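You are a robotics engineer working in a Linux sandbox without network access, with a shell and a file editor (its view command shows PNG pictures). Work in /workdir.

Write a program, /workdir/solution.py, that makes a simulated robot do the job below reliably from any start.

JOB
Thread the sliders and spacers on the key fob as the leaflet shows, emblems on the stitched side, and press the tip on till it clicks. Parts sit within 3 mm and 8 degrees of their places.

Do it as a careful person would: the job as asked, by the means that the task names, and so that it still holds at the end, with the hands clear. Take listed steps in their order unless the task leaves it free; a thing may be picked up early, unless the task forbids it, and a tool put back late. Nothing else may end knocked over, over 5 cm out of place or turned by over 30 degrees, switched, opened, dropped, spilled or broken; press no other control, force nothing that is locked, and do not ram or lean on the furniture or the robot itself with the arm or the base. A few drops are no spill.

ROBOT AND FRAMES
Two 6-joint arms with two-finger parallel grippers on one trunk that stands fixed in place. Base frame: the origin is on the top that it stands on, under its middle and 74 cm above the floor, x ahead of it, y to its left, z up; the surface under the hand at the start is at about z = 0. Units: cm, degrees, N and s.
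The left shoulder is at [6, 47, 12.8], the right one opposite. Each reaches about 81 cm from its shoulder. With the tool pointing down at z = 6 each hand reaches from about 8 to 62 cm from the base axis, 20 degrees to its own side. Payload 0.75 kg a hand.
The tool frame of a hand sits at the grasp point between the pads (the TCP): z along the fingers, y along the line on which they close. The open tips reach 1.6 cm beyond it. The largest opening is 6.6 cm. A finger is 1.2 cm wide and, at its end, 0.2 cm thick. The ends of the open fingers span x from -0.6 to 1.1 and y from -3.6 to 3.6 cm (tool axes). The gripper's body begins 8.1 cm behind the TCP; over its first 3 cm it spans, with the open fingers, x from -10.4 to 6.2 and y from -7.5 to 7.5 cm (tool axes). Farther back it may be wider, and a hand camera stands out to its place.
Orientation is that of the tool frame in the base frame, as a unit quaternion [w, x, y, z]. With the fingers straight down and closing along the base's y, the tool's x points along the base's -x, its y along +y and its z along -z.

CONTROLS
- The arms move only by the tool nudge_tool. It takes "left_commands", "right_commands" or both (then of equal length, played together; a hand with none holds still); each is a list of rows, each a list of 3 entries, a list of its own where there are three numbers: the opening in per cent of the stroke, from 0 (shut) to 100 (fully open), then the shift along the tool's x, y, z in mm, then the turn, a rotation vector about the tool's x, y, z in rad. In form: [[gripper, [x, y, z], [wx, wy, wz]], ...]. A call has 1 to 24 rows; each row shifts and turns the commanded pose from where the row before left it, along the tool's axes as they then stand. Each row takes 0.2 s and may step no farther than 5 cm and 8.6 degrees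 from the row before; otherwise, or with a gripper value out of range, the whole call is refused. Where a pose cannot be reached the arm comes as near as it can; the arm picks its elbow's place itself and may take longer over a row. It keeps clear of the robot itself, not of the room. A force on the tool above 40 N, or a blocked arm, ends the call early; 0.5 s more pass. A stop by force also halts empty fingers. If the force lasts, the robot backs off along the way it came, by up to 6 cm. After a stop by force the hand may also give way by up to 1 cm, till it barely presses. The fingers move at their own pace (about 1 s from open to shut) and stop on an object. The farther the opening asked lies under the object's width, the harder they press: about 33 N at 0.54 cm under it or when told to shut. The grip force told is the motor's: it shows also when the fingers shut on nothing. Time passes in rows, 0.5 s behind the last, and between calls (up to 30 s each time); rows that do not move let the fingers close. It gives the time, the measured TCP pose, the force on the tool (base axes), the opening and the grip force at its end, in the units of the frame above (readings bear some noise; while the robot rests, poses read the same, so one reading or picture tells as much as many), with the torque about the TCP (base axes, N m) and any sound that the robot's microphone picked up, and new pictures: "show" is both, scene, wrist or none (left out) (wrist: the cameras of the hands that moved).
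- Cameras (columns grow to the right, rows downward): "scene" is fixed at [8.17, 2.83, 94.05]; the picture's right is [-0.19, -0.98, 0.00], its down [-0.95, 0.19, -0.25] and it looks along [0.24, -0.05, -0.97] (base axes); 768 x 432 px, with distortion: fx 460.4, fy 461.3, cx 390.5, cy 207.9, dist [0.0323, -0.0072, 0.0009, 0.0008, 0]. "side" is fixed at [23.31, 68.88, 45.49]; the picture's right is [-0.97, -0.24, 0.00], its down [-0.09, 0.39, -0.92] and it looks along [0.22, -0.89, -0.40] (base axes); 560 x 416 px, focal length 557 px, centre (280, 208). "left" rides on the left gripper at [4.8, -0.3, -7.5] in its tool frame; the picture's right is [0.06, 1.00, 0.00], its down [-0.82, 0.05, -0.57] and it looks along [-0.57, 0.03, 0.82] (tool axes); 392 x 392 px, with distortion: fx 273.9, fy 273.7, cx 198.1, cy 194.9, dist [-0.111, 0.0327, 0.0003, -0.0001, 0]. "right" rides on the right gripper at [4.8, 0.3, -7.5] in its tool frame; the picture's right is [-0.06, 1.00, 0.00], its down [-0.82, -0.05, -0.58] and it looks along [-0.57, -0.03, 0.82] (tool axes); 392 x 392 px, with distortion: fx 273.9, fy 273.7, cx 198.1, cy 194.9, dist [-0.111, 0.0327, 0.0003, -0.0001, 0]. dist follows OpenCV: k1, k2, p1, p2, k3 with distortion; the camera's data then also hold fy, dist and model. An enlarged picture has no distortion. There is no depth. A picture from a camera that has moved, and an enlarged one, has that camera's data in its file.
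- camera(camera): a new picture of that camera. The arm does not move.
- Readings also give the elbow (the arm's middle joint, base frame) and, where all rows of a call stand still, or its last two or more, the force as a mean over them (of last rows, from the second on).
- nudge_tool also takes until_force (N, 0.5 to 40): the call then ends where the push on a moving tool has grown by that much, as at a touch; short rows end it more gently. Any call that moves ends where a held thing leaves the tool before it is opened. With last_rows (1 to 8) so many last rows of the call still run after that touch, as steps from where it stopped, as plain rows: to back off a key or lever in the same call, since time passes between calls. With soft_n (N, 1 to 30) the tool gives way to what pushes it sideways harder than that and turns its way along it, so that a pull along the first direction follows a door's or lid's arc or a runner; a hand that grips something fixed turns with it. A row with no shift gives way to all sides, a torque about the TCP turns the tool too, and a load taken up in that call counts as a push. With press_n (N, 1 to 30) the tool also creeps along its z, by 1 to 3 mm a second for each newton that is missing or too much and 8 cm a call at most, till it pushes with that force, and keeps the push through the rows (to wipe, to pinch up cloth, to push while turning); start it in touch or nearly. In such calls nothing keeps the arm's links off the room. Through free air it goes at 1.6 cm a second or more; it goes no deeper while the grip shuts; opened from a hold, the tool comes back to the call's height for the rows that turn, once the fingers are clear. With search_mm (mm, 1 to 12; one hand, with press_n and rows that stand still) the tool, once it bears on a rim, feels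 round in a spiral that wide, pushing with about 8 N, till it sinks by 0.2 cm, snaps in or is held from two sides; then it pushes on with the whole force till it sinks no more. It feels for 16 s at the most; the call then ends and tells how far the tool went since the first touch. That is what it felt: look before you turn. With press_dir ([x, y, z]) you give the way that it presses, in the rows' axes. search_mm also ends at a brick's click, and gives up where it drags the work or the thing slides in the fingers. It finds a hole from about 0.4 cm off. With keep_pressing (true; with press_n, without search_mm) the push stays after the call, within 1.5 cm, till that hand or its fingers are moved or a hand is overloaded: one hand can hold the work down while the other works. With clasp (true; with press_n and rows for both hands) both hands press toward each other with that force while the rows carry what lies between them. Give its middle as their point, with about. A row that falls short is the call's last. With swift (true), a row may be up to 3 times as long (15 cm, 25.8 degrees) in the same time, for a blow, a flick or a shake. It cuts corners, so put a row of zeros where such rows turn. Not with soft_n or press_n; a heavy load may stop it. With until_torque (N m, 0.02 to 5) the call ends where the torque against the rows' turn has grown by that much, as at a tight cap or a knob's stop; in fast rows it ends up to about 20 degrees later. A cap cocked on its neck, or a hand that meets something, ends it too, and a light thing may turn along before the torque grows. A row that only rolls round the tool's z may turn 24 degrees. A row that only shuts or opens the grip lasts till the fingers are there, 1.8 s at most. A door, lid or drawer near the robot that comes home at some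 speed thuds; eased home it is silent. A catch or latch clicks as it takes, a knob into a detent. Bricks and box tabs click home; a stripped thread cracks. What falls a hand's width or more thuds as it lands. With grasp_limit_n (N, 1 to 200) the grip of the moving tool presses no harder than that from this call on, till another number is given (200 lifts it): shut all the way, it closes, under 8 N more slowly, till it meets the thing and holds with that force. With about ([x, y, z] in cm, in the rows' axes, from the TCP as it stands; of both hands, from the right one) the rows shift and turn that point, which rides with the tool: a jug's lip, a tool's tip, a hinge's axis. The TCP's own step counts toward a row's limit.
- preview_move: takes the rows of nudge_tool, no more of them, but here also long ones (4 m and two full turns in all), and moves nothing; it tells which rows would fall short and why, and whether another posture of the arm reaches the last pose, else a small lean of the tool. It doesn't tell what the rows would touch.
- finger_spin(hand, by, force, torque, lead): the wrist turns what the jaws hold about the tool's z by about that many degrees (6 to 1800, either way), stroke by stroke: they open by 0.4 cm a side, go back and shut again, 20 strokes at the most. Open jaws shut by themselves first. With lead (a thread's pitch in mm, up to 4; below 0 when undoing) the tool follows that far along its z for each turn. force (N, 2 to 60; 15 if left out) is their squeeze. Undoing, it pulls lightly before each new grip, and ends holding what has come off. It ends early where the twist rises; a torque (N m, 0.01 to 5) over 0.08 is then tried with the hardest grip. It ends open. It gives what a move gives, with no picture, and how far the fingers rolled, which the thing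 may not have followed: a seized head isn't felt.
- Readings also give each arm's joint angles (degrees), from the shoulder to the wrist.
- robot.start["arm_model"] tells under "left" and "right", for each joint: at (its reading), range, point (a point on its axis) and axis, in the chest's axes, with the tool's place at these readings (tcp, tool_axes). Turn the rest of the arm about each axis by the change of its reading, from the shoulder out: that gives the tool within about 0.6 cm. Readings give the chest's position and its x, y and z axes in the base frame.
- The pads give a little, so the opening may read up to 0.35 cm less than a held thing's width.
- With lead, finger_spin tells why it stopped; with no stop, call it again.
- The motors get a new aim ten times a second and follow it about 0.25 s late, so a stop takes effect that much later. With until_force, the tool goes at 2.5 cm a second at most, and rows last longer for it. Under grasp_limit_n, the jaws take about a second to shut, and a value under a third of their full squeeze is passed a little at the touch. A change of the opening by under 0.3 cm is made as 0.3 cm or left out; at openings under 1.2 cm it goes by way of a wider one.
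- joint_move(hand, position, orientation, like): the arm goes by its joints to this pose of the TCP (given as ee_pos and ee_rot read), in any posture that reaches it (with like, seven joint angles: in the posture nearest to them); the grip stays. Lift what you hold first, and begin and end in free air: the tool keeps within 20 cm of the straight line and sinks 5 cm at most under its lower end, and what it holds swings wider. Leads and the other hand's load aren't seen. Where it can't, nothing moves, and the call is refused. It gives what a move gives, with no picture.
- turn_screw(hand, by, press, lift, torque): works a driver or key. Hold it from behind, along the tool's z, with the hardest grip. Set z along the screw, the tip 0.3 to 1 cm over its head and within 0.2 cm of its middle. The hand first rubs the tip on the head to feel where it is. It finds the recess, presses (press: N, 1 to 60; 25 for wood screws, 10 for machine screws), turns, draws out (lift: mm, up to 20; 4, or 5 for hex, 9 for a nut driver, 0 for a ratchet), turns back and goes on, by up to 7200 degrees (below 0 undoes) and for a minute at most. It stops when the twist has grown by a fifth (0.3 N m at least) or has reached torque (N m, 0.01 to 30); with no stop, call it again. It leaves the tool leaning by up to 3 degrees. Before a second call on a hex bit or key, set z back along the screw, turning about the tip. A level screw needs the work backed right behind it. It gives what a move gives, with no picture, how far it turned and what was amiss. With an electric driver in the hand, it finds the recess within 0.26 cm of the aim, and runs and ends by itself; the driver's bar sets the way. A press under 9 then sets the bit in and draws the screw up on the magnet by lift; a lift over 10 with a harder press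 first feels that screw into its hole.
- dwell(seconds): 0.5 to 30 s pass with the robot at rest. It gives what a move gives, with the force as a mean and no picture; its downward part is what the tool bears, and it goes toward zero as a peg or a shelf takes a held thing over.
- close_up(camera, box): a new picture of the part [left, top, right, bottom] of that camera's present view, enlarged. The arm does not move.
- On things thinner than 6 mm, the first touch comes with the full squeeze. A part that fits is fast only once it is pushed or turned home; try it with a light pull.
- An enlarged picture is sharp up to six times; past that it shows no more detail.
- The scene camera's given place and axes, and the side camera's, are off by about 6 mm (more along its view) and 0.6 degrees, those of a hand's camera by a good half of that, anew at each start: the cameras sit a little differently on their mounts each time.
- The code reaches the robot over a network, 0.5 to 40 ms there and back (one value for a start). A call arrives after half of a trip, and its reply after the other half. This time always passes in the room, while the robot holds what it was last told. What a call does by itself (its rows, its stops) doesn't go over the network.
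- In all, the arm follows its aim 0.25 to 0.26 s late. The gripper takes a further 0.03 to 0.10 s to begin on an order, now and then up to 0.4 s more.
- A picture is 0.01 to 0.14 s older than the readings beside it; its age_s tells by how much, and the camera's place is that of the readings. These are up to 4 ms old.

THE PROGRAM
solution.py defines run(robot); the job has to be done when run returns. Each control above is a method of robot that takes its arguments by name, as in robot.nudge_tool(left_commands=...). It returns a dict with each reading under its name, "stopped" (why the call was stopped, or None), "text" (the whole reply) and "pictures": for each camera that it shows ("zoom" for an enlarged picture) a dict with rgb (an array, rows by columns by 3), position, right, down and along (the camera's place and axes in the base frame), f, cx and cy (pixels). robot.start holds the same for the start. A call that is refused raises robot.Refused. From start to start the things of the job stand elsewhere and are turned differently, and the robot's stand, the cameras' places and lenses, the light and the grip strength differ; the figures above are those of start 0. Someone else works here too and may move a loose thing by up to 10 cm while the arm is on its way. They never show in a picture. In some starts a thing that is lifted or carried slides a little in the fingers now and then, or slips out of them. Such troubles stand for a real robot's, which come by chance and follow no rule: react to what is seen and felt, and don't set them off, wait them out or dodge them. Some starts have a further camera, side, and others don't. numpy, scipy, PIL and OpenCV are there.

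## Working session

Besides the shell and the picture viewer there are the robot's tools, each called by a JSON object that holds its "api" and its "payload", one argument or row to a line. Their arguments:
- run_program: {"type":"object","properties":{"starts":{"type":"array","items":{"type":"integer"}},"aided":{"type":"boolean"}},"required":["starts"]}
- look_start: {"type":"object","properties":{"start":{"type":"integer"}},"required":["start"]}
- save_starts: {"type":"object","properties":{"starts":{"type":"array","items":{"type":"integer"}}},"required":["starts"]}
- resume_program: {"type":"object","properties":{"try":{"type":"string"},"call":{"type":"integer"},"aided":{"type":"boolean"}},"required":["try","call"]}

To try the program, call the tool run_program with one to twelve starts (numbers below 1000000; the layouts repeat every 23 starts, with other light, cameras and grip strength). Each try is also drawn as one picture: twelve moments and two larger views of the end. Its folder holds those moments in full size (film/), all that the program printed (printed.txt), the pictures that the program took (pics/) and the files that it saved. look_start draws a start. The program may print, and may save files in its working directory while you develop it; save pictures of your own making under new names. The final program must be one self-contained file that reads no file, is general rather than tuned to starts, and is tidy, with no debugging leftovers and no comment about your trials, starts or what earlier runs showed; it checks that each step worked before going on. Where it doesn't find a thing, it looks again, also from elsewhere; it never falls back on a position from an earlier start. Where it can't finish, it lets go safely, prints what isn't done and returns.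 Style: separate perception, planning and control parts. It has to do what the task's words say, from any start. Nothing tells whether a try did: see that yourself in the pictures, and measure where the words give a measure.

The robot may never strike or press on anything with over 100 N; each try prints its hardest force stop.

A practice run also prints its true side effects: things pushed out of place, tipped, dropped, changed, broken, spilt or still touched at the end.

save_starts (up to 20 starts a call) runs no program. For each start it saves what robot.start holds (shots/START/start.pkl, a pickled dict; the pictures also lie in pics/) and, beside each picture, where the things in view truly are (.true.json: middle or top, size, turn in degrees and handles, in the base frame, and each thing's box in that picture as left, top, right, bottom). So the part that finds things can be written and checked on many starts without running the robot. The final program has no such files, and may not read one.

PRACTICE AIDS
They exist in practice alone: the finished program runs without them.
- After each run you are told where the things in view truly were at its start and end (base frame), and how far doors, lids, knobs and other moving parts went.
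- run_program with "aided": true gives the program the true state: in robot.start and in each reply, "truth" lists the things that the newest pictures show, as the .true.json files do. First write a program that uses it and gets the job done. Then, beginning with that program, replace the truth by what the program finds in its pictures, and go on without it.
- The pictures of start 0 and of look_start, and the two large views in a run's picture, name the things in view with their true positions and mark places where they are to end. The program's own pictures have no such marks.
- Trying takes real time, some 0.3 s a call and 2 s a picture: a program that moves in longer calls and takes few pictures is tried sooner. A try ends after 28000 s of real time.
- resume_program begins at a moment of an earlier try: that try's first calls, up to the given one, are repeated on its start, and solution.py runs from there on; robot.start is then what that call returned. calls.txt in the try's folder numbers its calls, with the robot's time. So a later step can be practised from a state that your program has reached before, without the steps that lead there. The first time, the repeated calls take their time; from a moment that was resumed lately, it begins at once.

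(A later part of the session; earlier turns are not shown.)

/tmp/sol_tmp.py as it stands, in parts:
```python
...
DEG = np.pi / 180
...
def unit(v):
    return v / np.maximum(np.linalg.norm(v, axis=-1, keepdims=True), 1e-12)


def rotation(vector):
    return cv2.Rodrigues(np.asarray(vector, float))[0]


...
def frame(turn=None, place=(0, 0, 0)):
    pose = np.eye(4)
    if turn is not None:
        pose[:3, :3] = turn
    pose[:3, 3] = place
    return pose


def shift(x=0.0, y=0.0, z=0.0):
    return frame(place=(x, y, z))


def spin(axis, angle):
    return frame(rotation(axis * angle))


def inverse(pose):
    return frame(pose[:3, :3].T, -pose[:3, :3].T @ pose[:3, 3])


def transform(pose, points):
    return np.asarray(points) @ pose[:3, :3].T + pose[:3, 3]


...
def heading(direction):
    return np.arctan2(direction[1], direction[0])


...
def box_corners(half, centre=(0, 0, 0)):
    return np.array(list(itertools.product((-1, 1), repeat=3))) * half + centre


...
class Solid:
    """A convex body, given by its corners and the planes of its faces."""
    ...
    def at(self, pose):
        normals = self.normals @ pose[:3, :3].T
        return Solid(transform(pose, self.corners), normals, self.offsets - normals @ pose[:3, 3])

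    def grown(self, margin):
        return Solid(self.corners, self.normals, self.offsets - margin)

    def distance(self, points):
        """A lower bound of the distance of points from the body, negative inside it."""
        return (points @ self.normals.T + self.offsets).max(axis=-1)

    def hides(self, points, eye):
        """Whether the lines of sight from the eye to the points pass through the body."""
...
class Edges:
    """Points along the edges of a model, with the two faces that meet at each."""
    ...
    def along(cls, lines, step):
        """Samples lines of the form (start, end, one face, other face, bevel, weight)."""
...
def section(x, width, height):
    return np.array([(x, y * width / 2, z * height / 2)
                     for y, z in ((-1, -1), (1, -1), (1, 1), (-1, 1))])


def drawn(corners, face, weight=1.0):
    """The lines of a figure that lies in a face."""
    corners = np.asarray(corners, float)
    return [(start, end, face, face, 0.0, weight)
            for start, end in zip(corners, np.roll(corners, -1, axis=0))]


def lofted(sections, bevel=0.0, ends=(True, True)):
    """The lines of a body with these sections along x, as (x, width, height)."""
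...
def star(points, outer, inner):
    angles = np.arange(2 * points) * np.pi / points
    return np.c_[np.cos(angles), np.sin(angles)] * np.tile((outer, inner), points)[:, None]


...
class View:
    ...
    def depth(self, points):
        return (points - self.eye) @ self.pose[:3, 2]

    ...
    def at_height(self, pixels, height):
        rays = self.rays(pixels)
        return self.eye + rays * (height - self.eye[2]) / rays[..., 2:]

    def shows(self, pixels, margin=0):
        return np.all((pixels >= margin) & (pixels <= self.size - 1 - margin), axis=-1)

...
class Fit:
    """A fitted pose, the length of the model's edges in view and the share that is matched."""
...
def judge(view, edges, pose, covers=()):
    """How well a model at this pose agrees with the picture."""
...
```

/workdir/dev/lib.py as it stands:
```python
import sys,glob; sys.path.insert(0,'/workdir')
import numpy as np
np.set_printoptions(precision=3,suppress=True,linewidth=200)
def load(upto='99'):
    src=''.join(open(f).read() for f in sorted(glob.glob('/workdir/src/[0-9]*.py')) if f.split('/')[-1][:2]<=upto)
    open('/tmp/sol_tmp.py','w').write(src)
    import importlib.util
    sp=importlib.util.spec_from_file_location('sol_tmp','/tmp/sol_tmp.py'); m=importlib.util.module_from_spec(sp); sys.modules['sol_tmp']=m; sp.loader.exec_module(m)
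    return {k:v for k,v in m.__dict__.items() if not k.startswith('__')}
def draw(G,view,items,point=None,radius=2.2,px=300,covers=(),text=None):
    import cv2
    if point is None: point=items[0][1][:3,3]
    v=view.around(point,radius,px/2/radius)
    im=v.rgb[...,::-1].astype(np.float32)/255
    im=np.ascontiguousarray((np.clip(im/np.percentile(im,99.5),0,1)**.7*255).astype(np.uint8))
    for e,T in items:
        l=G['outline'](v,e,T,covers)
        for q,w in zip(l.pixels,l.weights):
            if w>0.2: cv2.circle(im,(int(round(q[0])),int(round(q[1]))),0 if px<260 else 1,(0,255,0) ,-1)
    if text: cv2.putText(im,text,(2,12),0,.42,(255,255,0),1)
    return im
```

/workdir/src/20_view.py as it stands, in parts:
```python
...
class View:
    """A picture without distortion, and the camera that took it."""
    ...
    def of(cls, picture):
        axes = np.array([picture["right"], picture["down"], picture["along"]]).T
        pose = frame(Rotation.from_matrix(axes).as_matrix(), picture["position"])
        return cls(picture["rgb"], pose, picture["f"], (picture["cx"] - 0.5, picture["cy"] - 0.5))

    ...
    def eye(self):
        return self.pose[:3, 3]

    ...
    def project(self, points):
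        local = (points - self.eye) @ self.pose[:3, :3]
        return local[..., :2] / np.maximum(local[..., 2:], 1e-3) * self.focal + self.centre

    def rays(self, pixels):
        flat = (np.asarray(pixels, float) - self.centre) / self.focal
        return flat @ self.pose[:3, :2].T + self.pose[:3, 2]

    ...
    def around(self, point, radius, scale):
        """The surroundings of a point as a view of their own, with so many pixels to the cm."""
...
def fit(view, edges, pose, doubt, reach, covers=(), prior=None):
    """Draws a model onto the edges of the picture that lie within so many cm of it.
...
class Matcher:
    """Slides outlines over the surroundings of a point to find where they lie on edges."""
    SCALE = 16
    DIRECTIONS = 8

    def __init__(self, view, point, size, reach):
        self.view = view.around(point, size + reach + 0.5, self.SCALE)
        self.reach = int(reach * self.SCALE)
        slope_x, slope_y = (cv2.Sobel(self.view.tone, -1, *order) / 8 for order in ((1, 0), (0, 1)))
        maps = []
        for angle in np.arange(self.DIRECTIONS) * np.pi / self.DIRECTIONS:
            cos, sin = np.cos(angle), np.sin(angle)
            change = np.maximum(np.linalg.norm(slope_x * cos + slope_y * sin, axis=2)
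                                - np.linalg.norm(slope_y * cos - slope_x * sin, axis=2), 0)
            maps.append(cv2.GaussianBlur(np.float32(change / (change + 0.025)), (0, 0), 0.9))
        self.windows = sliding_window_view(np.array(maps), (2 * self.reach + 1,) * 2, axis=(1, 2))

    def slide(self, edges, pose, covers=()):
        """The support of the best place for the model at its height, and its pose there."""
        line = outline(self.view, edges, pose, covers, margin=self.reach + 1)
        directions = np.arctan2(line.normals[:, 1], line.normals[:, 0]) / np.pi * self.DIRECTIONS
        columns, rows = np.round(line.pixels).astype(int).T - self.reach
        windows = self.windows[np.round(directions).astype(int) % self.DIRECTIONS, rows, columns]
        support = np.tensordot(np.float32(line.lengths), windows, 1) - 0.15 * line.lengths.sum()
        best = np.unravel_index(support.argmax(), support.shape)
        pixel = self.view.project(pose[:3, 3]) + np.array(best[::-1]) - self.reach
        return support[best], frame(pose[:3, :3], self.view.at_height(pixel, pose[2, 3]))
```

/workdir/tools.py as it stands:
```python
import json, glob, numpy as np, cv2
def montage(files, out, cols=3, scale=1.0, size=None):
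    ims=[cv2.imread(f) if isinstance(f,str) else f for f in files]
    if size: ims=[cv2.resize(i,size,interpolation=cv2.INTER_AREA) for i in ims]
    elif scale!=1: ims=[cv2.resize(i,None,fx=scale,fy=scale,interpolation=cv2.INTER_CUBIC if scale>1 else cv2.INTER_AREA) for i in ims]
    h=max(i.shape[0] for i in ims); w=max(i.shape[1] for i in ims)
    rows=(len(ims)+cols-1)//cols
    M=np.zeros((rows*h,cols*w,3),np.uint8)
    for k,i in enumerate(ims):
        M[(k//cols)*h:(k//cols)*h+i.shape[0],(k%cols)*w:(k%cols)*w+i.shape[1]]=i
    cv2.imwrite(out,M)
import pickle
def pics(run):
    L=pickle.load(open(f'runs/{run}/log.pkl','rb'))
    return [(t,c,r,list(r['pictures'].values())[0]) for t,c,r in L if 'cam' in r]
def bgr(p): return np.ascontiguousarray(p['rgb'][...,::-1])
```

View /workdir/v/a.png

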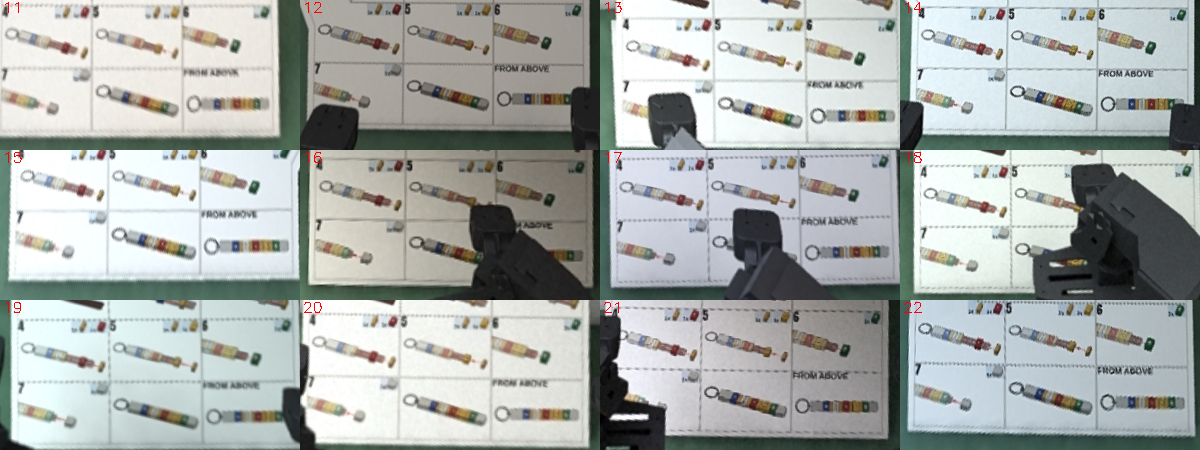

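```bash
cd /workdir && cat > src/11_things.py <<'EOF'


def rectangle(length, width):
    return section(0, length, width)[:, 1:]


def raised(figure, height):
    return np.c_[figure, np.full(len(figure), height)]


@dataclass(eq=False)
class Shape:
    """A model: its lines, the corners of its body and how closely its edges are sampled."""
    lines: list
    corners: np.ndarray = None
    step: float = 0.06

    @cached_property
    def fine(self):
        return Edges.along(self.lines, self.step)

    @cached_property
    def coarse(self):
        return Edges.along(self.lines, 3.5 * self.step)

    @cached_property
    def solid(self):
        return Solid.around(self.corners)


WIDTH, HEIGHT = 2.3, 1.1
STRAP_LENGTH, HEAD_LENGTH, HEAD_WIDTH, FOB_LENGTH = 11.5, 2.6, 2.2, 17.8
BOARD_SIZE = np.array([28.0, 60.0, 1.4])
BOARD_TOP = BOARD_SIZE[2]


def mouth(x):
    return drawn(section(x, 1.86, 0.55), np.sign(x) * X, 0.3)


def tube(length):
    """Parts have their hole along x, their width along y and their emblem toward z."""
    body = lofted([(-length / 2, WIDTH, HEIGHT), (length / 2, WIDTH, HEIGHT)], 0.06)
    return Shape(body + mouth(-length / 2) + mouth(length / 2),
                 box_corners((length / 2, WIDTH / 2, HEIGHT / 2)))


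def tip_shape():
    """The tip has its mouth toward x."""
    cap = [(-1.045, 1.5, 0.86), (-0.545, WIDTH, HEIGHT), (0.03, WIDTH, HEIGHT)]
    sleeve = [(0.03, WIDTH, HEIGHT), (1.045, WIDTH, HEIGHT)]
    return Shape(lofted(cap) + lofted(sleeve, 0.07, (False, True)) + mouth(1.045),
                 np.vstack([section(*cut) for cut in (*cap[:2], sleeve[1])]))


def stitches(count):
    thread = raised(rectangle(0.3, 0.08), 0)
    places = itertools.product(1.085 + 0.4 * np.arange(count), (-0.6, 0.6))
    return [line for x, y in places
            for line in drawn(transform(shift(x, y, 0.27) @ spin(Z, 0.21), thread), Z, 0.5)]


def leaflet_shape():
    """The leaflet stands on its origin and leans back toward x."""
    page = [(0, -21, 0), (0, 21, 0), (13.5, 21, 26.5), (13.5, -21, 26.5)]
    lines = drawn(page, unit(np.array([-26.5, 0, 13.5])))
    return Shape(lines[:2] + lines[3:], np.array(page + [(19.3, -21, 0), (19.3, 21, 0)]), 0.4)


SLIDER, SPACER, TIP = tube(1.4), tube(0.8), tip_shape()

# The fob has its origin at the end of the strap, x toward the head and the stitches toward z.
STRAP_LINES = lofted([(0, 1.5, 0.26), (0.41, 1.8, 0.5), (STRAP_LENGTH, 1.8, 0.5)], 0, (True, False))
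HEAD_SECTIONS = [(x, HEAD_WIDTH, HEIGHT) for x in (STRAP_LENGTH, STRAP_LENGTH + HEAD_LENGTH)]
RING_LINES = [line for radius in (1.4, 1.62)
              for line in drawn(raised(star(12, radius, radius) + (16.15, 0), -0.3), Z, 0.3)]
HEAD = Shape(lofted(HEAD_SECTIONS, 0.06), np.vstack([section(*cut) for cut in HEAD_SECTIONS]))
FOB = Shape(STRAP_LINES + HEAD.lines + RING_LINES,
            np.vstack([section(0, WIDTH, HEIGHT), HEAD.corners, section(FOB_LENGTH, 3.3, HEIGHT)]))
STITCHES = Shape(stitches(26))
STITCHED_FOB = Shape(FOB.lines + STITCHES.lines)
BOARD = Shape(lofted([(side * BOARD_SIZE[0] / 2, *BOARD_SIZE[1:]) for side in (-1, 1)]),
              box_corners(BOARD_SIZE / 2), 0.4)
LEAFLET = leaflet_shape()


@dataclass(eq=False)
class Kind:
    """A kind of part. Its hue is in degrees, and None for white and silver."""
    name: str
    shape: Shape
    hue: float = None
    figure: np.ndarray = None

    @cached_property
    def emblem(self):
        return Shape(drawn(raised(self.figure, HEIGHT / 2 + 0.05), Z), step=0.04)

    @cached_property
    def model(self):
        if self.figure is None:
            return self.shape
        return Shape(self.shape.lines + self.emblem.lines, self.shape.corners)

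    @property
    def length(self):
        return np.ptp(self.shape.corners[:, 0])


BLUE = Kind("blue slider", SLIDER, 220, star(6, 0.59, 0.31))
WHITE = Kind("white slider", SLIDER, None, rectangle(0.42, 1.6))
RED = Kind("red slider", SLIDER, 355, star(4, 0.625, 0.21))
YELLOW = Kind("yellow slider", SLIDER, 48, star(10, 0.41, 0.41))
GREEN = Kind("green slider", SLIDER, 145, star(2, 0.46, 0.825))
BRASS = Kind("brass spacer", SPACER, 44)
SILVER = Kind("silver tip", TIP)
LEAFLET_ORDER = [BLUE, BRASS, WHITE, BRASS, RED, BRASS, YELLOW, BRASS, GREEN, SILVER]


@dataclass(eq=False)
class Part:
    """A part, and whether it is known on which side its emblem is."""
    kind: Kind
    pose: np.ndarray
    sided: bool = True

    @property
    def place(self):
        return self.pose[:3, 3]

    @property
    def solid(self):
        return self.kind.shape.solid.at(self.pose)


@dataclass
class Bench:
    """What is known of the things on the table."""
    board: np.ndarray = None
    leaflet: np.ndarray = None
    fob: np.ndarray = None
    loose: list = field(default_factory=list)
    threaded: list = field(default_factory=list)

    @property
    def board_solid(self):
        return BOARD.solid.at(self.board)

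    def beyond_board(self, points):
        """How far points lie outside of the board, seen from above; negative over it."""
        local = transform(inverse(self.board), points)
        return (np.abs(local[..., :2]) - BOARD_SIZE[:2] / 2).max(axis=-1)

    def nearest_rim(self, point):
        """A pose on the board's nearest top edge, with x pointing off the board and z up."""
        local = transform(inverse(self.board), point)
        axis = np.argmax(np.abs(local[:2]) - BOARD_SIZE[:2] / 2)
        outward = np.eye(3)[axis] * np.sign(local[axis])
        local[axis], local[2] = outward[axis] * BOARD_SIZE[axis] / 2, BOARD_TOP / 2
        return self.board @ frame(rotation(Z * heading(outward)), local)
EOF
python - <<'EOF'
s=open('/workdir/src/20_view.py').read()
s=s.replace('''    SCALE = 16
    DIRECTIONS = 8

    def __init__(self, view, point, size, reach):
        self.view = view.around(point, size + reach + 0.5, self.SCALE)
        self.reach = int(reach * self.SCALE)
''','''    DIRECTIONS = 8

    def __init__(self, view, point, size, reach, scale=16):
        self.view = view.around(point, size + reach + 4 / scale, scale)
        self.reach = int(reach * scale)
''')
open('/workdir/src/20_view.py','w').write(s)
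EOF
cat > src/21_survey.py <<'EOF'


def upright(place, yaw):
    return frame(rotation(Z * yaw), place)


def find_large(view, shape, guess, size, reach):
    """Finds a large upright thing that stands within so many cm of a guess."""
    pose = guess
    for scale, reach, turns in ((1, reach, np.arange(-30, 31, 3)), (3, 4, np.arange(-3, 4))):
        matcher = Matcher(view, pose[:3, 3], size, reach, scale)
        tries = [matcher.slide(shape.coarse, pose @ spin(Z, turn * DEG)) for turn in turns]
        pose = max(tries, key=lambda found: found[0])[1]
    return fit(view, shape.fine, pose, [2, 2, 1.5, 0.01, 0.01, 0.1], 1.0)


def levelled(view, board):
    """The view and the board moved together so that the board lies flat on the table."""
    flat = upright((*board[:2, 3], BOARD_TOP / 2), heading(board[:3, 0]))
    return View(view.rgb, flat @ inverse(board) @ view.pose, view.focal, view.centre), flat


def tile_boxes(view, area, zoom):
    """Boxes of the view that together cover an area, each to be enlarged by the zoom."""
    mask = np.zeros(view.rgb.shape[:2], np.uint8)
    cv2.fillConvexPoly(mask, np.int32(view.project(area)), 1)
    size = np.int32(view.size / zoom)
    boxes = []
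    while mask.any():
        top = min(np.flatnonzero(mask.any(axis=1))[0] - 2, view.size[1] - size[1]).clip(0)
        used = np.flatnonzero(mask[top:top + size[1]].any(axis=0))
        for left in range(used[0] - 2, used[-1] + 1, size[0] - 4):
            left = np.clip(left, 0, view.size[0] - size[0])
            boxes.append([int(side) for side in (left, top, left + size[0], top + size[1])])
        mask[:top + size[1] - 2 * (top + size[1] < view.size[1])] = 0
    return boxes


def stitched(overview, tiles):
    """One sharp view from the enlarged parts of an overview."""
    zoom = tiles[0].focal / overview.focal
    corners = np.vstack([overview.project(tile.eye + tile.rays([(0, 0), tile.size]))
                         for tile in tiles])
    low, high = corners.min(axis=0), corners.max(axis=0)
    rgb = np.zeros((*np.int32((high - low) * zoom)[::-1], 3), np.uint8)
    whole = View(rgb, overview.pose, tiles[0].focal, (overview.centre - low) * zoom)
    for piece in (overview, *tiles):
        ratio = whole.focal / piece.focal
        warp = np.c_[np.eye(2) * ratio, whole.centre - ratio * piece.centre]
        cv2.warpAffine(piece.rgb, warp, rgb.shape[1::-1], rgb, cv2.INTER_CUBIC, cv2.BORDER_TRANSPARENT)
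    return whole
EOF
cat > dev/t1.py <<'EOF'
from lib import *
G=load('21'); globals().update(G)
import pickle,json,time
from tools import *
ims=[]
def und(p):
    K=np.array([[p['f'],0,p['cx']-.5],[0,p['fy'],p['cy']-.5],[0,0,1]]); K2=K.copy(); K2[1,1]=p['f']
    return dict(p,rgb=cv2.undistort(p['rgb'],K,np.array(p['dist']),None,K2))
for s in [23,2,4,5,6,9,13,15,18,19,8,17]:
    tr={t['name']:t for t in json.load(open(f'shots/{s}/pics/000_scene.true.json'))['things']}
    v=View.of(und(pics('007_start%d'%s)[0][3])); t0=time.time()
    b=find_large(v,BOARD,shift(35,0,.7),36,22); v2,B=levelled(v,b.pose)
    l=find_large(v2,LEAFLET,shift(B[0,3]+20,B[1,3],0),30,20)
    k=tr['key fob leaflet']; T=frame(rotation(Z*(k['yaw']+90)*DEG),np.r_[k['centre'][:2],0])@shift(-9.65); kb=tr['key fob board']
    area=transform(B,raised(rectangle(44,70)+(2,0),0))
    print(s,round(b.share,2),(b.pose[:3,3]-kb['centre']).round(1),round(heading(B[:3,0])/DEG-kb['yaw']-90,1),'leaf',round(l.share,2),round(l.length),(l.pose[:3,3]-T[:3,3]).round(1),round(heading(l.pose[:3,0])/DEG-k['yaw']-90,1),len(tile_boxes(v,area,5)),round(v.scale(B[:3,3]),1),round(time.time()-t0,2))
    ims.append(draw(G,v2,[(BOARD.coarse,B),(LEAFLET.coarse,l.pose)],B[:3,3]+[8,0,0],45,200))
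montage(ims,'v/a.png',6)
EOF
python dev/t1.py
```

```text
23 0.99 [-0.3 -0.5  1.8] -0.5 leaf 0.99 85 [-0.2 -0.7  0.3] -0.7 9 4.5 0.1
2 0.99 [-0.5  0.1  0.5] 0.3 leaf 0.98 78 [-0.5  0.2  0.3] 0.3 10 4.4 0.08
4 0.73 [0.8 0.7 0.3] -0.4 leaf 0.99 86 [0.8 0.5 0.5] -0.5 15 6.1 0.1
5 0.99 [-0.5  0.7 -0.9] -0.4 leaf 1.0 68 [-0.5  0.5  0. ] -0.7 14 6.0 0.09
6 0.96 [-0.8 -0.5 -0.3] -0.3 leaf 0.98 65 [-0.8 -0.6  0.2] -0.6 9 4.8 0.09
9 0.99 [ 1.2 -0.3 -0.6] 0.5 leaf 0.99 65 [ 1.2 -0.3  0.2] 0.4 11 5.5 0.09
13 0.78 [-1.  -0.9 -0.1] -0.7 leaf 0.86 86 [-1.1 -1.1  0.8] -0.3 9 4.4 0.09
15 0.99 [ 0.6 -0.8  2.2] 0.4 leaf 0.99 71 [ 0.6 -0.6  0.1] 0.1 10 4.3 0.09
18 0.84 [-0.4 -1.  -0.2] -0.5 leaf 0.99 91 [-0.3 -1.   0.3] -0.5 12 5.9 0.09
19 0.85 [-1.1 -0.6  0. ] -0.1 leaf 0.98 85 [-1.1 -0.7  0.5] -0.2 10 4.8 0.09
8 0.76 [0.4 1.5 1. ] 0.5 leaf 0.99 73 [0.3 1.3 0.6] 0.4 14 6.1 0.1
17 0.82 [ 0.1 -0.5  1. ] -0.1 leaf 0.98 81 [ 0.  -0.5  0.5] 0.2 11 5.4 0.09
```

View /workdir/v/a.png

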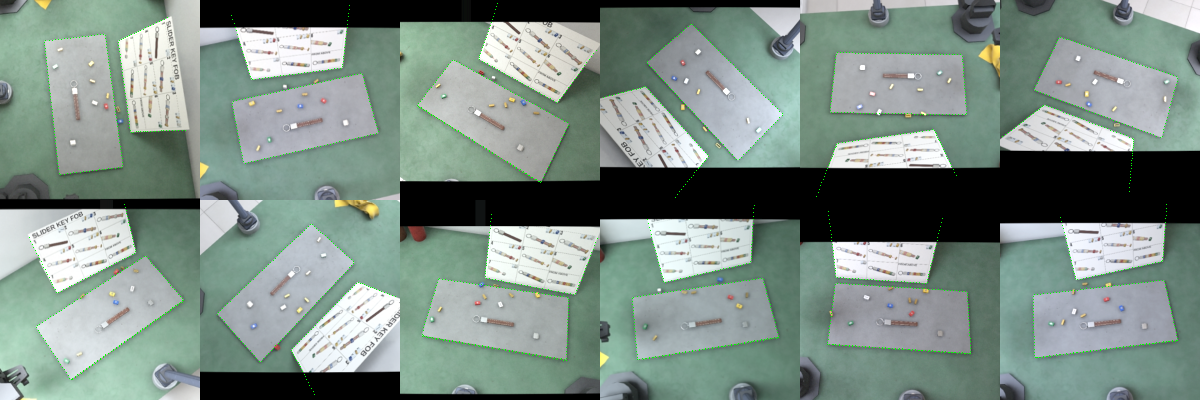

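```bash
cd /workdir && cat > src/22_parts.py <<'EOF'


def silhouette(view, points, margin=0.0):
    """A mask of what a body with these corners covers in the view, grown by so many cm."""
    mask = np.zeros(view.rgb.shape[:2], np.uint8)
    hull = cv2.convexHull(np.int32(np.clip(view.project(points), -1e4, 1e4)))
    cv2.fillConvexPoly(mask, hull, 1)
    width = int(2 * abs(margin) * view.scale(points.mean(axis=0)))
    if width:
        cv2.polylines(mask, [hull], True, int(margin > 0), width)
    return mask > 0


def board_colour(view, bench):
    """The colour in which this camera shows the grey of the board."""
    grid = np.array(list(itertools.product(np.linspace(-0.45, 0.45, 30), repeat=2)))
    pixels = view.project(transform(bench.board, raised(grid * BOARD_SIZE[:2], BOARD_TOP / 2)))
    pixels = np.int32(pixels[view.shows(pixels)])
    colours = view.rgb[pixels[:, 1], pixels[:, 0]] + 1.0
    if len(colours) < 20:
        return np.ones(3)
    colours = colours[colours.sum(axis=1) >= np.median(colours.sum(axis=1))]
    return np.median(colours / colours.mean(axis=1, keepdims=True), axis=0)


def body_colour(view, solid, covers, grey):
    """Hue and saturation of the most colourful part of a body, which glare has spared."""
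    centre = solid.corners.mean(axis=0)
    near = view.around(centre, 2.0, 20)
    rows, columns = np.nonzero(silhouette(near, solid.corners, -0.1))
    spots = near.eye + near.rays(np.c_[columns, rows]) * (near.depth(centre) - 0.5)
    shown = np.ones(len(spots), bool)
    for cover in covers:
        shown &= ~cover.hides(spots, near.eye)
    if shown.sum() < 10:
        return 0.0, 0.0
    colours = near.rgb[rows[shown], columns[shown]].astype(np.float32)
    burnt = np.clip((colours.min(axis=1, keepdims=True) - 215) / 25, 0, 1)
    colours = colours / (grey + burnt * (1 - grey))
    vividness = np.ptp(colours, axis=1) / (colours.max(axis=1) + 60)
    colour = colours[vividness >= np.quantile(vividness, 0.75)].mean(axis=0)
    hue, saturation, _ = cv2.cvtColor(np.float32([[colour / 255]]), cv2.COLOR_RGB2HSV)[0, 0]
    return float(hue), float(saturation)


def colour_misfit(kind, colour):
    """From 0, for the colour of this kind, to 1."""
    hue, saturation = colour
    if kind.hue is None:
        return np.clip((saturation - 0.2) / 0.25, 0, 1)
    off = abs((hue - kind.hue + 180) % 360 - 180)
    return np.clip(max((off - 14) / 20, (0.3 - saturation) / 0.25), 0, 1)


def resting_turns(shape):
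    """The ways in which a shape stands on a level top, each with the yaws that look different."""
    half, full = np.arange(0, 180, 10) * DEG, np.arange(0, 360, 10) * DEG
    rests = [(np.eye(3), full if shape is TIP else half),
             (rotation(X * 90 * DEG), full if shape is TIP else half),
             (rotation(Y * 90 * DEG), half)]
    if shape is TIP:
        rests.append((rotation(Y * -90 * DEG), half))
    return [rotation(Z * yaw) @ rest for rest, yaws in rests for yaw in yaws]


def leaning_turns(shape, rim):
    """The ways in which a shape leans on the board's edge."""
    tilts = np.arange(15, 360 if shape is TIP else 180, 15)
    return [rim[:3, :3] @ rotation(Y * tilt * DEG) @ rotation(Z * yaw * DEG)
            for tilt in tilts[tilts % 90 > 0] for yaw in (0, 90, 270)[:3 if shape is TIP else 2]]


def resting_poses(view, bench, shape, pixel, slack):
    """The poses in which a shape that is seen about this pixel may be at rest."""
    spot = view.at_height(pixel, 1.0)
    beyond = bench.beyond_board(spot)
    options = []
    if beyond < slack + 1.0:
        options += [(turn, BOARD_TOP) for turn in resting_turns(shape)]
    if beyond > -slack:
        options += [(turn, 0.0) for turn in resting_turns(shape)]
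    if -slack < beyond < slack + 1.5:
        options += [(turn, 0.0) for turn in leaning_turns(shape, bench.nearest_rim(spot))]
    return [frame(turn, view.at_height(pixel, floor - (shape.corners @ turn[2]).min()))
            for turn, floor in options]


def leans(pose):
    return np.abs(pose[2, :3]).max() < np.cos(9 * DEG)


def lies_low(shape, pose):
    """Whether a part stands on the table, not on the board."""
    return transform(pose, shape.corners)[:, 2].min() < BOARD_TOP / 2


def unrest(bench, shape, pose):
    """By how many cm a pose is at odds with what should hold the part up."""
    if not lies_low(shape, pose):
        return max(bench.beyond_board(pose[:3, 3]), 0) + 0.6 * leans(pose)
    clearance = bench.board_solid.distance(transform(pose, shape.coarse.points)).min()
    return abs(clearance) + 0.25 if leans(pose) else max(-clearance, 0)


def with_board(covers, bench, shape, pose):
    return [*covers, bench.board_solid.grown(0.05)] if lies_low(shape, pose) else covers


def best_rest(matcher, view, bench, shape, poses, covers, doubt):
    """Tries a shape in these poses, and gives the merit and the fit of the one that suits best."""
    def merit(support, pose):
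        return support - 4 * max(unrest(bench, shape, pose) - 0.15 - doubt[2], 0)

    slid = [matcher.slide(shape.coarse, pose, with_board(covers, bench, shape, pose))
            for pose in poses]
    slid.sort(key=lambda found: -found[0])
    slid = sorted(slid[:40], key=lambda found: -merit(0.5 * found[0], found[1]))
    fits = []
    for _, pose in slid[:8]:
        spread = np.maximum(doubt, [0, 0, 0.1, 0.1, 0.1, 0]) if leans(pose) else doubt
        found = fit(view, shape.fine, pose, spread, 0.2, with_board(covers, bench, shape, pose))
        fits.append((merit(found.support, found.pose), found))
    return max(fits, key=lambda found: found[0])


@dataclass
class Sighting:
    """Something that may be a part: the merit and the fit of each shape, and its colour."""
    fits: dict
    colour: tuple

    @property
    def shape(self):
        return max(self.fits, key=lambda shape: self.fits[shape][0])

    @property
    def best(self):
        return self.fits[self.shape][1]

    def merit(self, kind):
        return self.fits[kind.shape][0] - 5 * colour_misfit(kind, self.colour)


def sight(view, bench, pixel, covers, doubt, grey):
    """Works out what is seen about this pixel."""
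    spot = view.at_height(pixel, 1.5)
    covers = [cover for cover in covers if silhouette_gap(view, cover, spot) < 3]
    matcher = Matcher(view, spot, 2.0, 1.1)
    fits = {shape: best_rest(matcher, view, bench, shape,
                             resting_poses(view, bench, shape, pixel, 1.0), covers, doubt)
            for shape in (SLIDER, SPACER, TIP)}
    seen = Sighting(fits, (0, 0))
    seen.colour = body_colour(view, seen.shape.solid.at(seen.best.pose),
                              with_board(covers, bench, seen.shape, seen.best.pose), grey)
    return seen


def silhouette_gap(view, solid, point):
    """About how many cm beside the line of sight to a point a body lies."""
    hull = cv2.convexHull(np.float32(view.project(solid.corners)))
    return -cv2.pointPolygonTest(hull, tuple(view.project(point)), True) / view.scale(point)


def cornerness(view, mask, scale):
    """High where, within the mask, edges run in more than one direction."""
    slopes = np.array([cv2.Sobel(view.tone, -1, *order) / 8 for order in ((1, 0), (0, 1))])
    strength = (slopes ** 2).sum(axis=(0, 3))
    weight = mask * strength / (strength + 0.02 ** 2) ** 2
    xx, yy, xy = (cv2.GaussianBlur(weight * (slopes[i] * slopes[j]).sum(axis=2), (0, 0), 0.8 * scale)
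                  for i, j in ((0, 0), (1, 1), (0, 1)))
    return (xx + yy - np.sqrt((xx - yy) ** 2 + 4 * xy ** 2)) / 2


def sight_all(view, bench, area, covers, doubt, grey):
    """Finds whatever may be a part within an area of the table, away from the covers."""
    scale = 10
    centre = area.mean(axis=0)
    small = view.around(centre, np.linalg.norm(area - centre, axis=1).max(), scale)
    mask = silhouette(small, area) & silhouette(small, view.at_height(
        (rectangle(*view.size - 8) + view.size / 2), centre[2]))
    for cover in covers:
        mask &= ~silhouette(small, cover.corners, 0.3)
    covers, sightings = list(covers), []
    for _ in range(30):
        corners = cornerness(small, mask, scale)
        peak = np.unravel_index(corners.argmax(), corners.shape)
        if corners[peak] < 0.012:
            break
        spot = small.at_height(peak[::-1], 1.5)
        seen = sight(view, bench, view.project(spot), covers, doubt, grey)
        seen.peak = corners[peak]
        if seen.fits[seen.shape][0] > 1.0:
            sightings.append(seen)
            covers.append(seen.shape.solid.at(seen.best.pose))
            mask &= ~silhouette(small, covers[-1].corners, 0.3)
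        else:
            mask &= ~silhouette(small, box_corners(0.9, spot))
    return sightings


def emblem_share(view, kind, pose, covers):
    """How much of the emblem's outline is matched, or None if its face is not in sight."""
    found = judge(view, kind.emblem.fine, pose, covers)
    facing = unit(view.eye - pose[:3, 3]) @ pose[:3, 2]
    whole = kind.emblem.fine.weights.sum() * kind.emblem.fine.step
    return found.share if facing > 0.3 and found.length > 0.35 * whole else None


def name_sightings(view, bench, sightings, kinds):
    """Gives each of the wanted kinds the sighting that suits it, where there is one."""
    merits = np.array([[seen.merit(kind) for seen in sightings] + [0.0] * len(kinds)
                       for kind in kinds])
    parts = []
    for row, column in zip(*linear_sum_assignment(merits, maximize=True)):
        if column < len(sightings):
            kind = kinds[row]
            parts.append(Part(kind, sightings[column].fits[kind.shape][1].pose, kind.figure is None))
    return parts


def find_fob(view, bench, threaded):
    """Finds the fob by the brown of its strap, which is the only long streak of that colour."""
    scale = 8
    small = view.around(bench.board[:3, 3], 42, scale)
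    colours = np.float32(small.rgb / board_colour(view, bench) / 255)
    hue, saturation, _ = cv2.split(cv2.cvtColor(colours, cv2.COLOR_RGB2HSV))
    mask = (np.abs((hue - 12 + 180) % 360 - 180) < 45) & (saturation > 0.12)
    mask &= ~silhouette(small, LEAFLET.solid.at(bench.leaflet).corners, 1.0)
    mask &= silhouette(small, bench.board_solid.corners, 6.0)
    mask = cv2.morphologyEx(np.uint8(mask), cv2.MORPH_CLOSE, np.ones((3, 3), np.uint8))
    count, labels, stats, _ = cv2.connectedComponentsWithStats(mask)
    fits = [Fit(None)]
    for label in 1 + np.argsort(-stats[1:count, cv2.CC_STAT_AREA])[:3]:
        spots = small.at_height(np.argwhere(labels == label)[:, ::-1], BOARD_TOP + HEIGHT / 2)
        centre = spots.mean(axis=0)
        yaw = heading(np.linalg.svd(spots - centre, full_matrices=False)[2][0])
        matcher = Matcher(view, centre, 13, 4, scale)
        for yaw in (yaw, yaw + np.pi):
            poses = [upright(centre, yaw + turn * DEG) @ shift(-STRAP_LENGTH / 2)
                     for turn in np.arange(-6, 7, 1.5)]
            pose = max((matcher.slide(FOB.coarse, pose) for pose in poses), key=lambda f: f[0])[1]
            fits.append(fit(view, FOB.fine, pose, [1, 1, 0.03, 0.005, 0.005, 0.1], 0.3))
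    return max(fits, key=lambda found: found.support)
EOF
cat > dev/t2.py <<'EOF'
from lib import *
G=load('22'); globals().update(G)
import pickle,json,time
from tools import *
ims=[]
def und(p):
    K=np.array([[p['f'],0,p['cx']-.5],[0,p['fy'],p['cy']-.5],[0,0,1]]); K2=K.copy(); K2[1,1]=p['f']
    return dict(p,rgb=cv2.undistort(p['rgb'],K,np.array(p['dist']),None,K2))
S=[int(a) for a in sys.argv[1:]] or [23,2,4,5,6,9,13,15,18,19,8,17]
for s in S:
    tr=json.load(open(f'shots/{s}/pics/000_scene.true.json'))['things']; P=pics('007_start%d'%s)
    v=View.of(und(P[0][3])); t0=time.time()
    tiles=[View.of(p) for t,c,r,p in P if t[0]=='tile']
    k=np.mean([t.rgb.mean() for t in tiles[1:]])/np.mean([v.around(t.at_height(t.size/2,1),10,4).rgb.mean() for t in tiles[1:]])
    b=find_large(v,BOARD,shift(35,0,.7),36,22)
    big=stitched(v,[tiles[1]]+tiles); b=fit(big,BOARD.fine,b.pose,[1,1,1,.005,.005,.05],.4)
    big,B=levelled(big,b.pose); v2,_=levelled(v,b.pose)
    bench=Bench(B,find_large(v2,LEAFLET,shift(B[0,3]+20,B[1,3],0),30,20).pose)
    f=find_fob(big,bench,[]); bench.fob=f.pose
    kb=[t for t in tr if 'board' in t['name']][0]; W=upright(kb['centre'],(kb['yaw']+90)*DEG)@inverse(B)
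    kf=[t for t in tr if 'slider key' in t['name']][0]
    area=transform(B,raised(rectangle(44,70)+(2,0),0))
    se=sight_all(big,bench,area,[LEAFLET.solid.at(bench.leaflet).grown(.5),FOB.solid.at(f.pose)],[1,1,.03,.01,.01,.3],board_colour(v2,bench))
    parts=name_sightings(big,bench,se,LEAFLET_ORDER)
    print('==',s,'fob',round(f.share,2),(transform(W@f.pose,(8.9,0,0))-kf['centre']).round(1),len(se),len(parts),round(time.time()-t0,1),'s; peaks',np.round(sorted(x.peak for x in se)[:3],3))
    for p in parts:
        c=transform(W,p.place); t=min([t for t in tr if t['name'].split()[0]==p.kind.name.split()[0] and 'duster' not in t['name']],key=lambda t:np.linalg.norm(c-t['centre']))
        x=[x for x in se if x.fits[p.kind.shape][1].pose is p.pose][0]; e=c-t['centre']
        hgt=np.ptp(p.solid.corners[:,2]); bad=np.abs(e).max()>.3 or abs(hgt-np.ptp(t['foot_top_z']))>.2
        if bad or x.merit(p.kind)<2.5 or x.shape is not p.kind.shape:
            print('BAD' if bad else '   ',p.kind.name,e.round(1),'h',round(hgt,1),t['foot_top_z'],'col',np.round(x.colour,2),[round(float(x.fits[k][0]),1) for k in (SLIDER,SPACER,TIP)],round(x.best.share,2))
            ims.append(draw(G,big,[(p.kind.shape.fine,p.pose)],px=150,text=f'{s} {p.kind.name[:5]} '+'BAD'*int(bad)))
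    for x in se:
        if not any(x.fits[p.kind.shape][1].pose is p.pose for p in parts):
            print('  extra',np.round(x.colour,2),[round(float(x.fits[k][0]),1) for k in (SLIDER,SPACER,TIP)]); ims.append(draw(G,big,[(x.shape.fine,x.best.pose)],px=150,text=f'{s} extra'))
if ims: montage(ims[:40],'v/a.png',8)
EOF
time python dev/t2.py 23 2 4 13 15
```

```text
== 23 fob 0.69 [-0. -0.  0.] 23 10 11.2 s; peaks [0.032 0.032 0.042]
    brass spacer [-0.   0.  -0.1] h 1.1 [1.4, 2.5] col [39.6   0.32] [2.2, 2.4, 1.0] 0.75
BAD white slider [-15.7  18.2  -0.1] h 1.1 [1.4, 2.5] col [145.14   0.09] [3.0, 0.9, 3.7] 0.65
BAD brass spacer [ 0.2 -0.4  0.2] h 1.1 [0.0, 0.8] col [39.91  0.6 ] [1.9, 2.1, 3.8] 0.69
    red slider [ 0. -0. -0.] h 1.1 [1.4, 2.5] col [0.89 0.76] [3.8, 1.9, 4.5] 0.69
BAD brass spacer [-0.1 -0.5 -0.1] h 1.1 [1.4, 2.5] col [42.72  0.6 ] [0.9, 2.1, 1.7] 0.73
BAD brass spacer [-0.  -0.1 -0.2] h 0.8 [1.4, 2.5] col [40.58  0.63] [1.5, 1.8, 1.7] 0.65
BAD green slider [ 0.1 -0.5  0.1] h 1.4 [1.4, 2.5] col [139.15   0.41] [1.4, 1.2, 0.5] 0.76
  extra [28.33  0.07] [2.2, 1.6, 1.7]
  extra [222.7    0.76] [0.7, 0.5, 1.2]
  extra [218.87   0.02] [1.5, 1.4, 0.7]
  extra [28.14  0.07] [1.4, 0.9, 1.8]
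  extra [35.51  0.1 ] [1.4, 0.9, 1.8]
  extra [37.96  0.56] [2.2, 1.3, 2.0]
  extra [35.71  0.12] [1.4, 0.9, 2.1]
  extra [0.73 0.73] [1.5, 1.4, 1.9]
  extra [45.05  0.5 ] [1.1, 0.7, 1.1]
  extra [42.68  0.59] [1.2, 1.5, 1.9]
  extra [23.62  0.09] [1.0, 0.6, 1.4]
  extra [41.41  0.14] [1.4, 0.2, 2.2]
  extra [0. 0.] [1.4, 0.2, 0.9]
== 2 fob 0.82 [ 0. -0. -0.] 19 10 11.5 s; peaks [0.025 0.028 0.03 ]
    blue slider [ 0. -0. -0.] h 1.1 [1.4, 2.5] col [222.62   0.77] [4.2, 2.2, 4.5] 0.69
    brass spacer [-0.  -0.3 -0.1] h 1.1 [1.4, 2.5] col [39.8   0.63] [1.2, 2.1, 2.1] 0.71
    red slider [ 0. -0. -0.] h 1.1 [1.4, 2.5] col [1.32 0.76] [3.3, 2.7, 4.2] 0.69
    brass spacer [ 0.  -0.  -0.1] h 1.1 [1.4, 2.5] col [43.86  0.55] [2.0, 2.2, 2.7] 0.57
    yellow slider [ 0.   0.  -0.1] h 1.1 [1.4, 2.5] col [45.26  0.8 ] [3.2, 1.8, 3.5] 0.64
    brass spacer [ 0.  -0.  -0.1] h 1.1 [0.0, 1.1] col [38.98  0.67] [1.5, 2.4, 0.3] 0.75
    green slider [-0.  -0.  -0.1] h 1.1 [1.4, 2.5] col [144.11   0.68] [2.3, 1.5, 2.0] 0.98
  extra [44.    0.76] [1.2, 1.3, 1.5]
  extra [359.61   0.65] [1.4, 0.5, 2.3]
  extra [222.9    0.75] [1.9, 1.3, 3.1]
  extra [359.03   0.69] [1.4, 0.6, 0.0]
  extra [38.98  0.67] [0.8, 0.7, 1.3]
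  extra [144.01   0.69] [1.5, 0.3, 1.9]
  extra [39.82  0.63] [1.6, 1.6, 1.3]
  extra [39.12  0.66] [1.7, 1.0, 2.6]
  extra [223.25   0.73] [1.7, 1.2, 3.1]
== 4 fob 0.84 [-0.1  0.   0. ] 18 10 13.2 s; peaks [0.028 0.033 0.036]
    brass spacer [ 0.2 -0.3 -0.1] h 1.1 [1.4, 2.5] col [40.03  0.64] [0.8, 2.0, 1.2] 0.65
    yellow slider [-0.  -0.  -0.1] h 1.1 [1.4, 2.5] col [48.15  0.82] [4.4, 2.7, 5.0] 0.7
  extra [1.27 0.78] [0.4, 0.5, 1.3]
  extra [39.13  0.66] [-0.0, 1.4, 2.1]
  extra [40.16  0.86] [1.3, 1.1, 2.6]
  extra [37.24  0.69] [1.0, 1.2, 0.1]
  extra [30.41  0.11] [0.9, 0.6, 2.1]
  extra [142.03   0.6 ] [1.7, 0.8, 0.9]
  extra [39.98  0.64] [0.8, 1.8, 1.7]
  extra [34.89  0.71] [0.2, 0.1, 1.1]
== 13 fob 0.88 [-0.  -0.  -0.1] 15 10 12.3 s; peaks [0.027 0.035 0.048]
    brass spacer [-0.  -0.  -0.1] h 1.1 [1.4, 2.5] col [38.37  0.51] [1.6, 3.1, 4.1] 0.68
BAD brass spacer [ 0.  -0.3 -0.7] h 1.1 [0.0, 2.3] col [37.66  0.67] [0.6, 0.7, 1.6] 0.53
  extra [214.41   0.01] [1.1, 1.0, 0.4]
  extra [50.44  0.01] [1.2, 1.6, -0.4]
  extra [200.08   0.01] [-0.1, 1.7, -0.8]
  extra [142.72   0.57] [1.9, 1.2, 2.5]
  extra [136.73   0.27] [1.1, 1.2, 0.3]
== 15 fob 0.68 [0. 0. 0.] 23 10 11.0 s; peaks [0.027 0.034 0.042]
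BAD brass spacer [ 0.1 -0.3 -0.2] h 0.8 [1.4, 2.5] col [47.03  0.45] [1.4, 1.3, 2.9] 0.64
BAD white slider [-3.6 29.7 -0.1] h 1.1 [1.4, 2.5] col [134.62   0.2 ] [2.5, 2.2, 2.0] 0.68
    brass spacer [ 0.   0.  -0.1] h 1.1 [1.4, 2.5] col [39.51  0.52] [2.0, 2.1, 3.5] 0.67
    brass spacer [ 0.   0.  -0.1] h 1.1 [1.4, 2.5] col [37.57  0.49] [1.3, 2.0, 2.7] 0.6
    yellow slider [ 0.  0. -0.] h 1.1 [1.4, 2.5] col [50.37  0.74] [3.0, 2.0, 3.7] 0.66
    brass spacer [ 0.  -0.  -0.1] h 1.1 [1.4, 2.5] col [47.88  0.48] [1.4, 1.6, 1.7] 0.55
BAD green slider [ 0.1 -0.2  0.1] h 1.4 [1.4, 2.5] col [137.98   0.39] [1.1, 0.5, 2.4] 0.55
  extra [41.96  0.  ] [1.9, 1.5, 2.3]
  extra [50.24  0.75] [1.0, 0.5, 3.3]
  extra [252.43   0.01] [1.5, 1.4, 0.0]
  extra [221.25   0.  ] [1.3, 0.9, 1.9]
  extra [41.01  0.43] [1.0, 1.0, 1.3]
  extra [0. 0.] [1.3, 0.9, 1.6]
  extra [0. 0.] [1.3, 0.9, 1.0]
  extra [224.8    0.64] [1.4, 0.5, 0.2]
  extra [34.15  0.1 ] [1.0, 1.0, 1.7]
  extra [137.02   0.11] [1.2, 0.9, 1.3]
  extra [22.81  0.09] [0.5, 0.4, 1.1]
  extra [38.99  0.47] [1.1, 0.9, 1.2]
  extra [0. 0.] [0.5, 0.4, 1.3]
real	0m59.985s
user	1m1.816s
sys	0m0.384s
```

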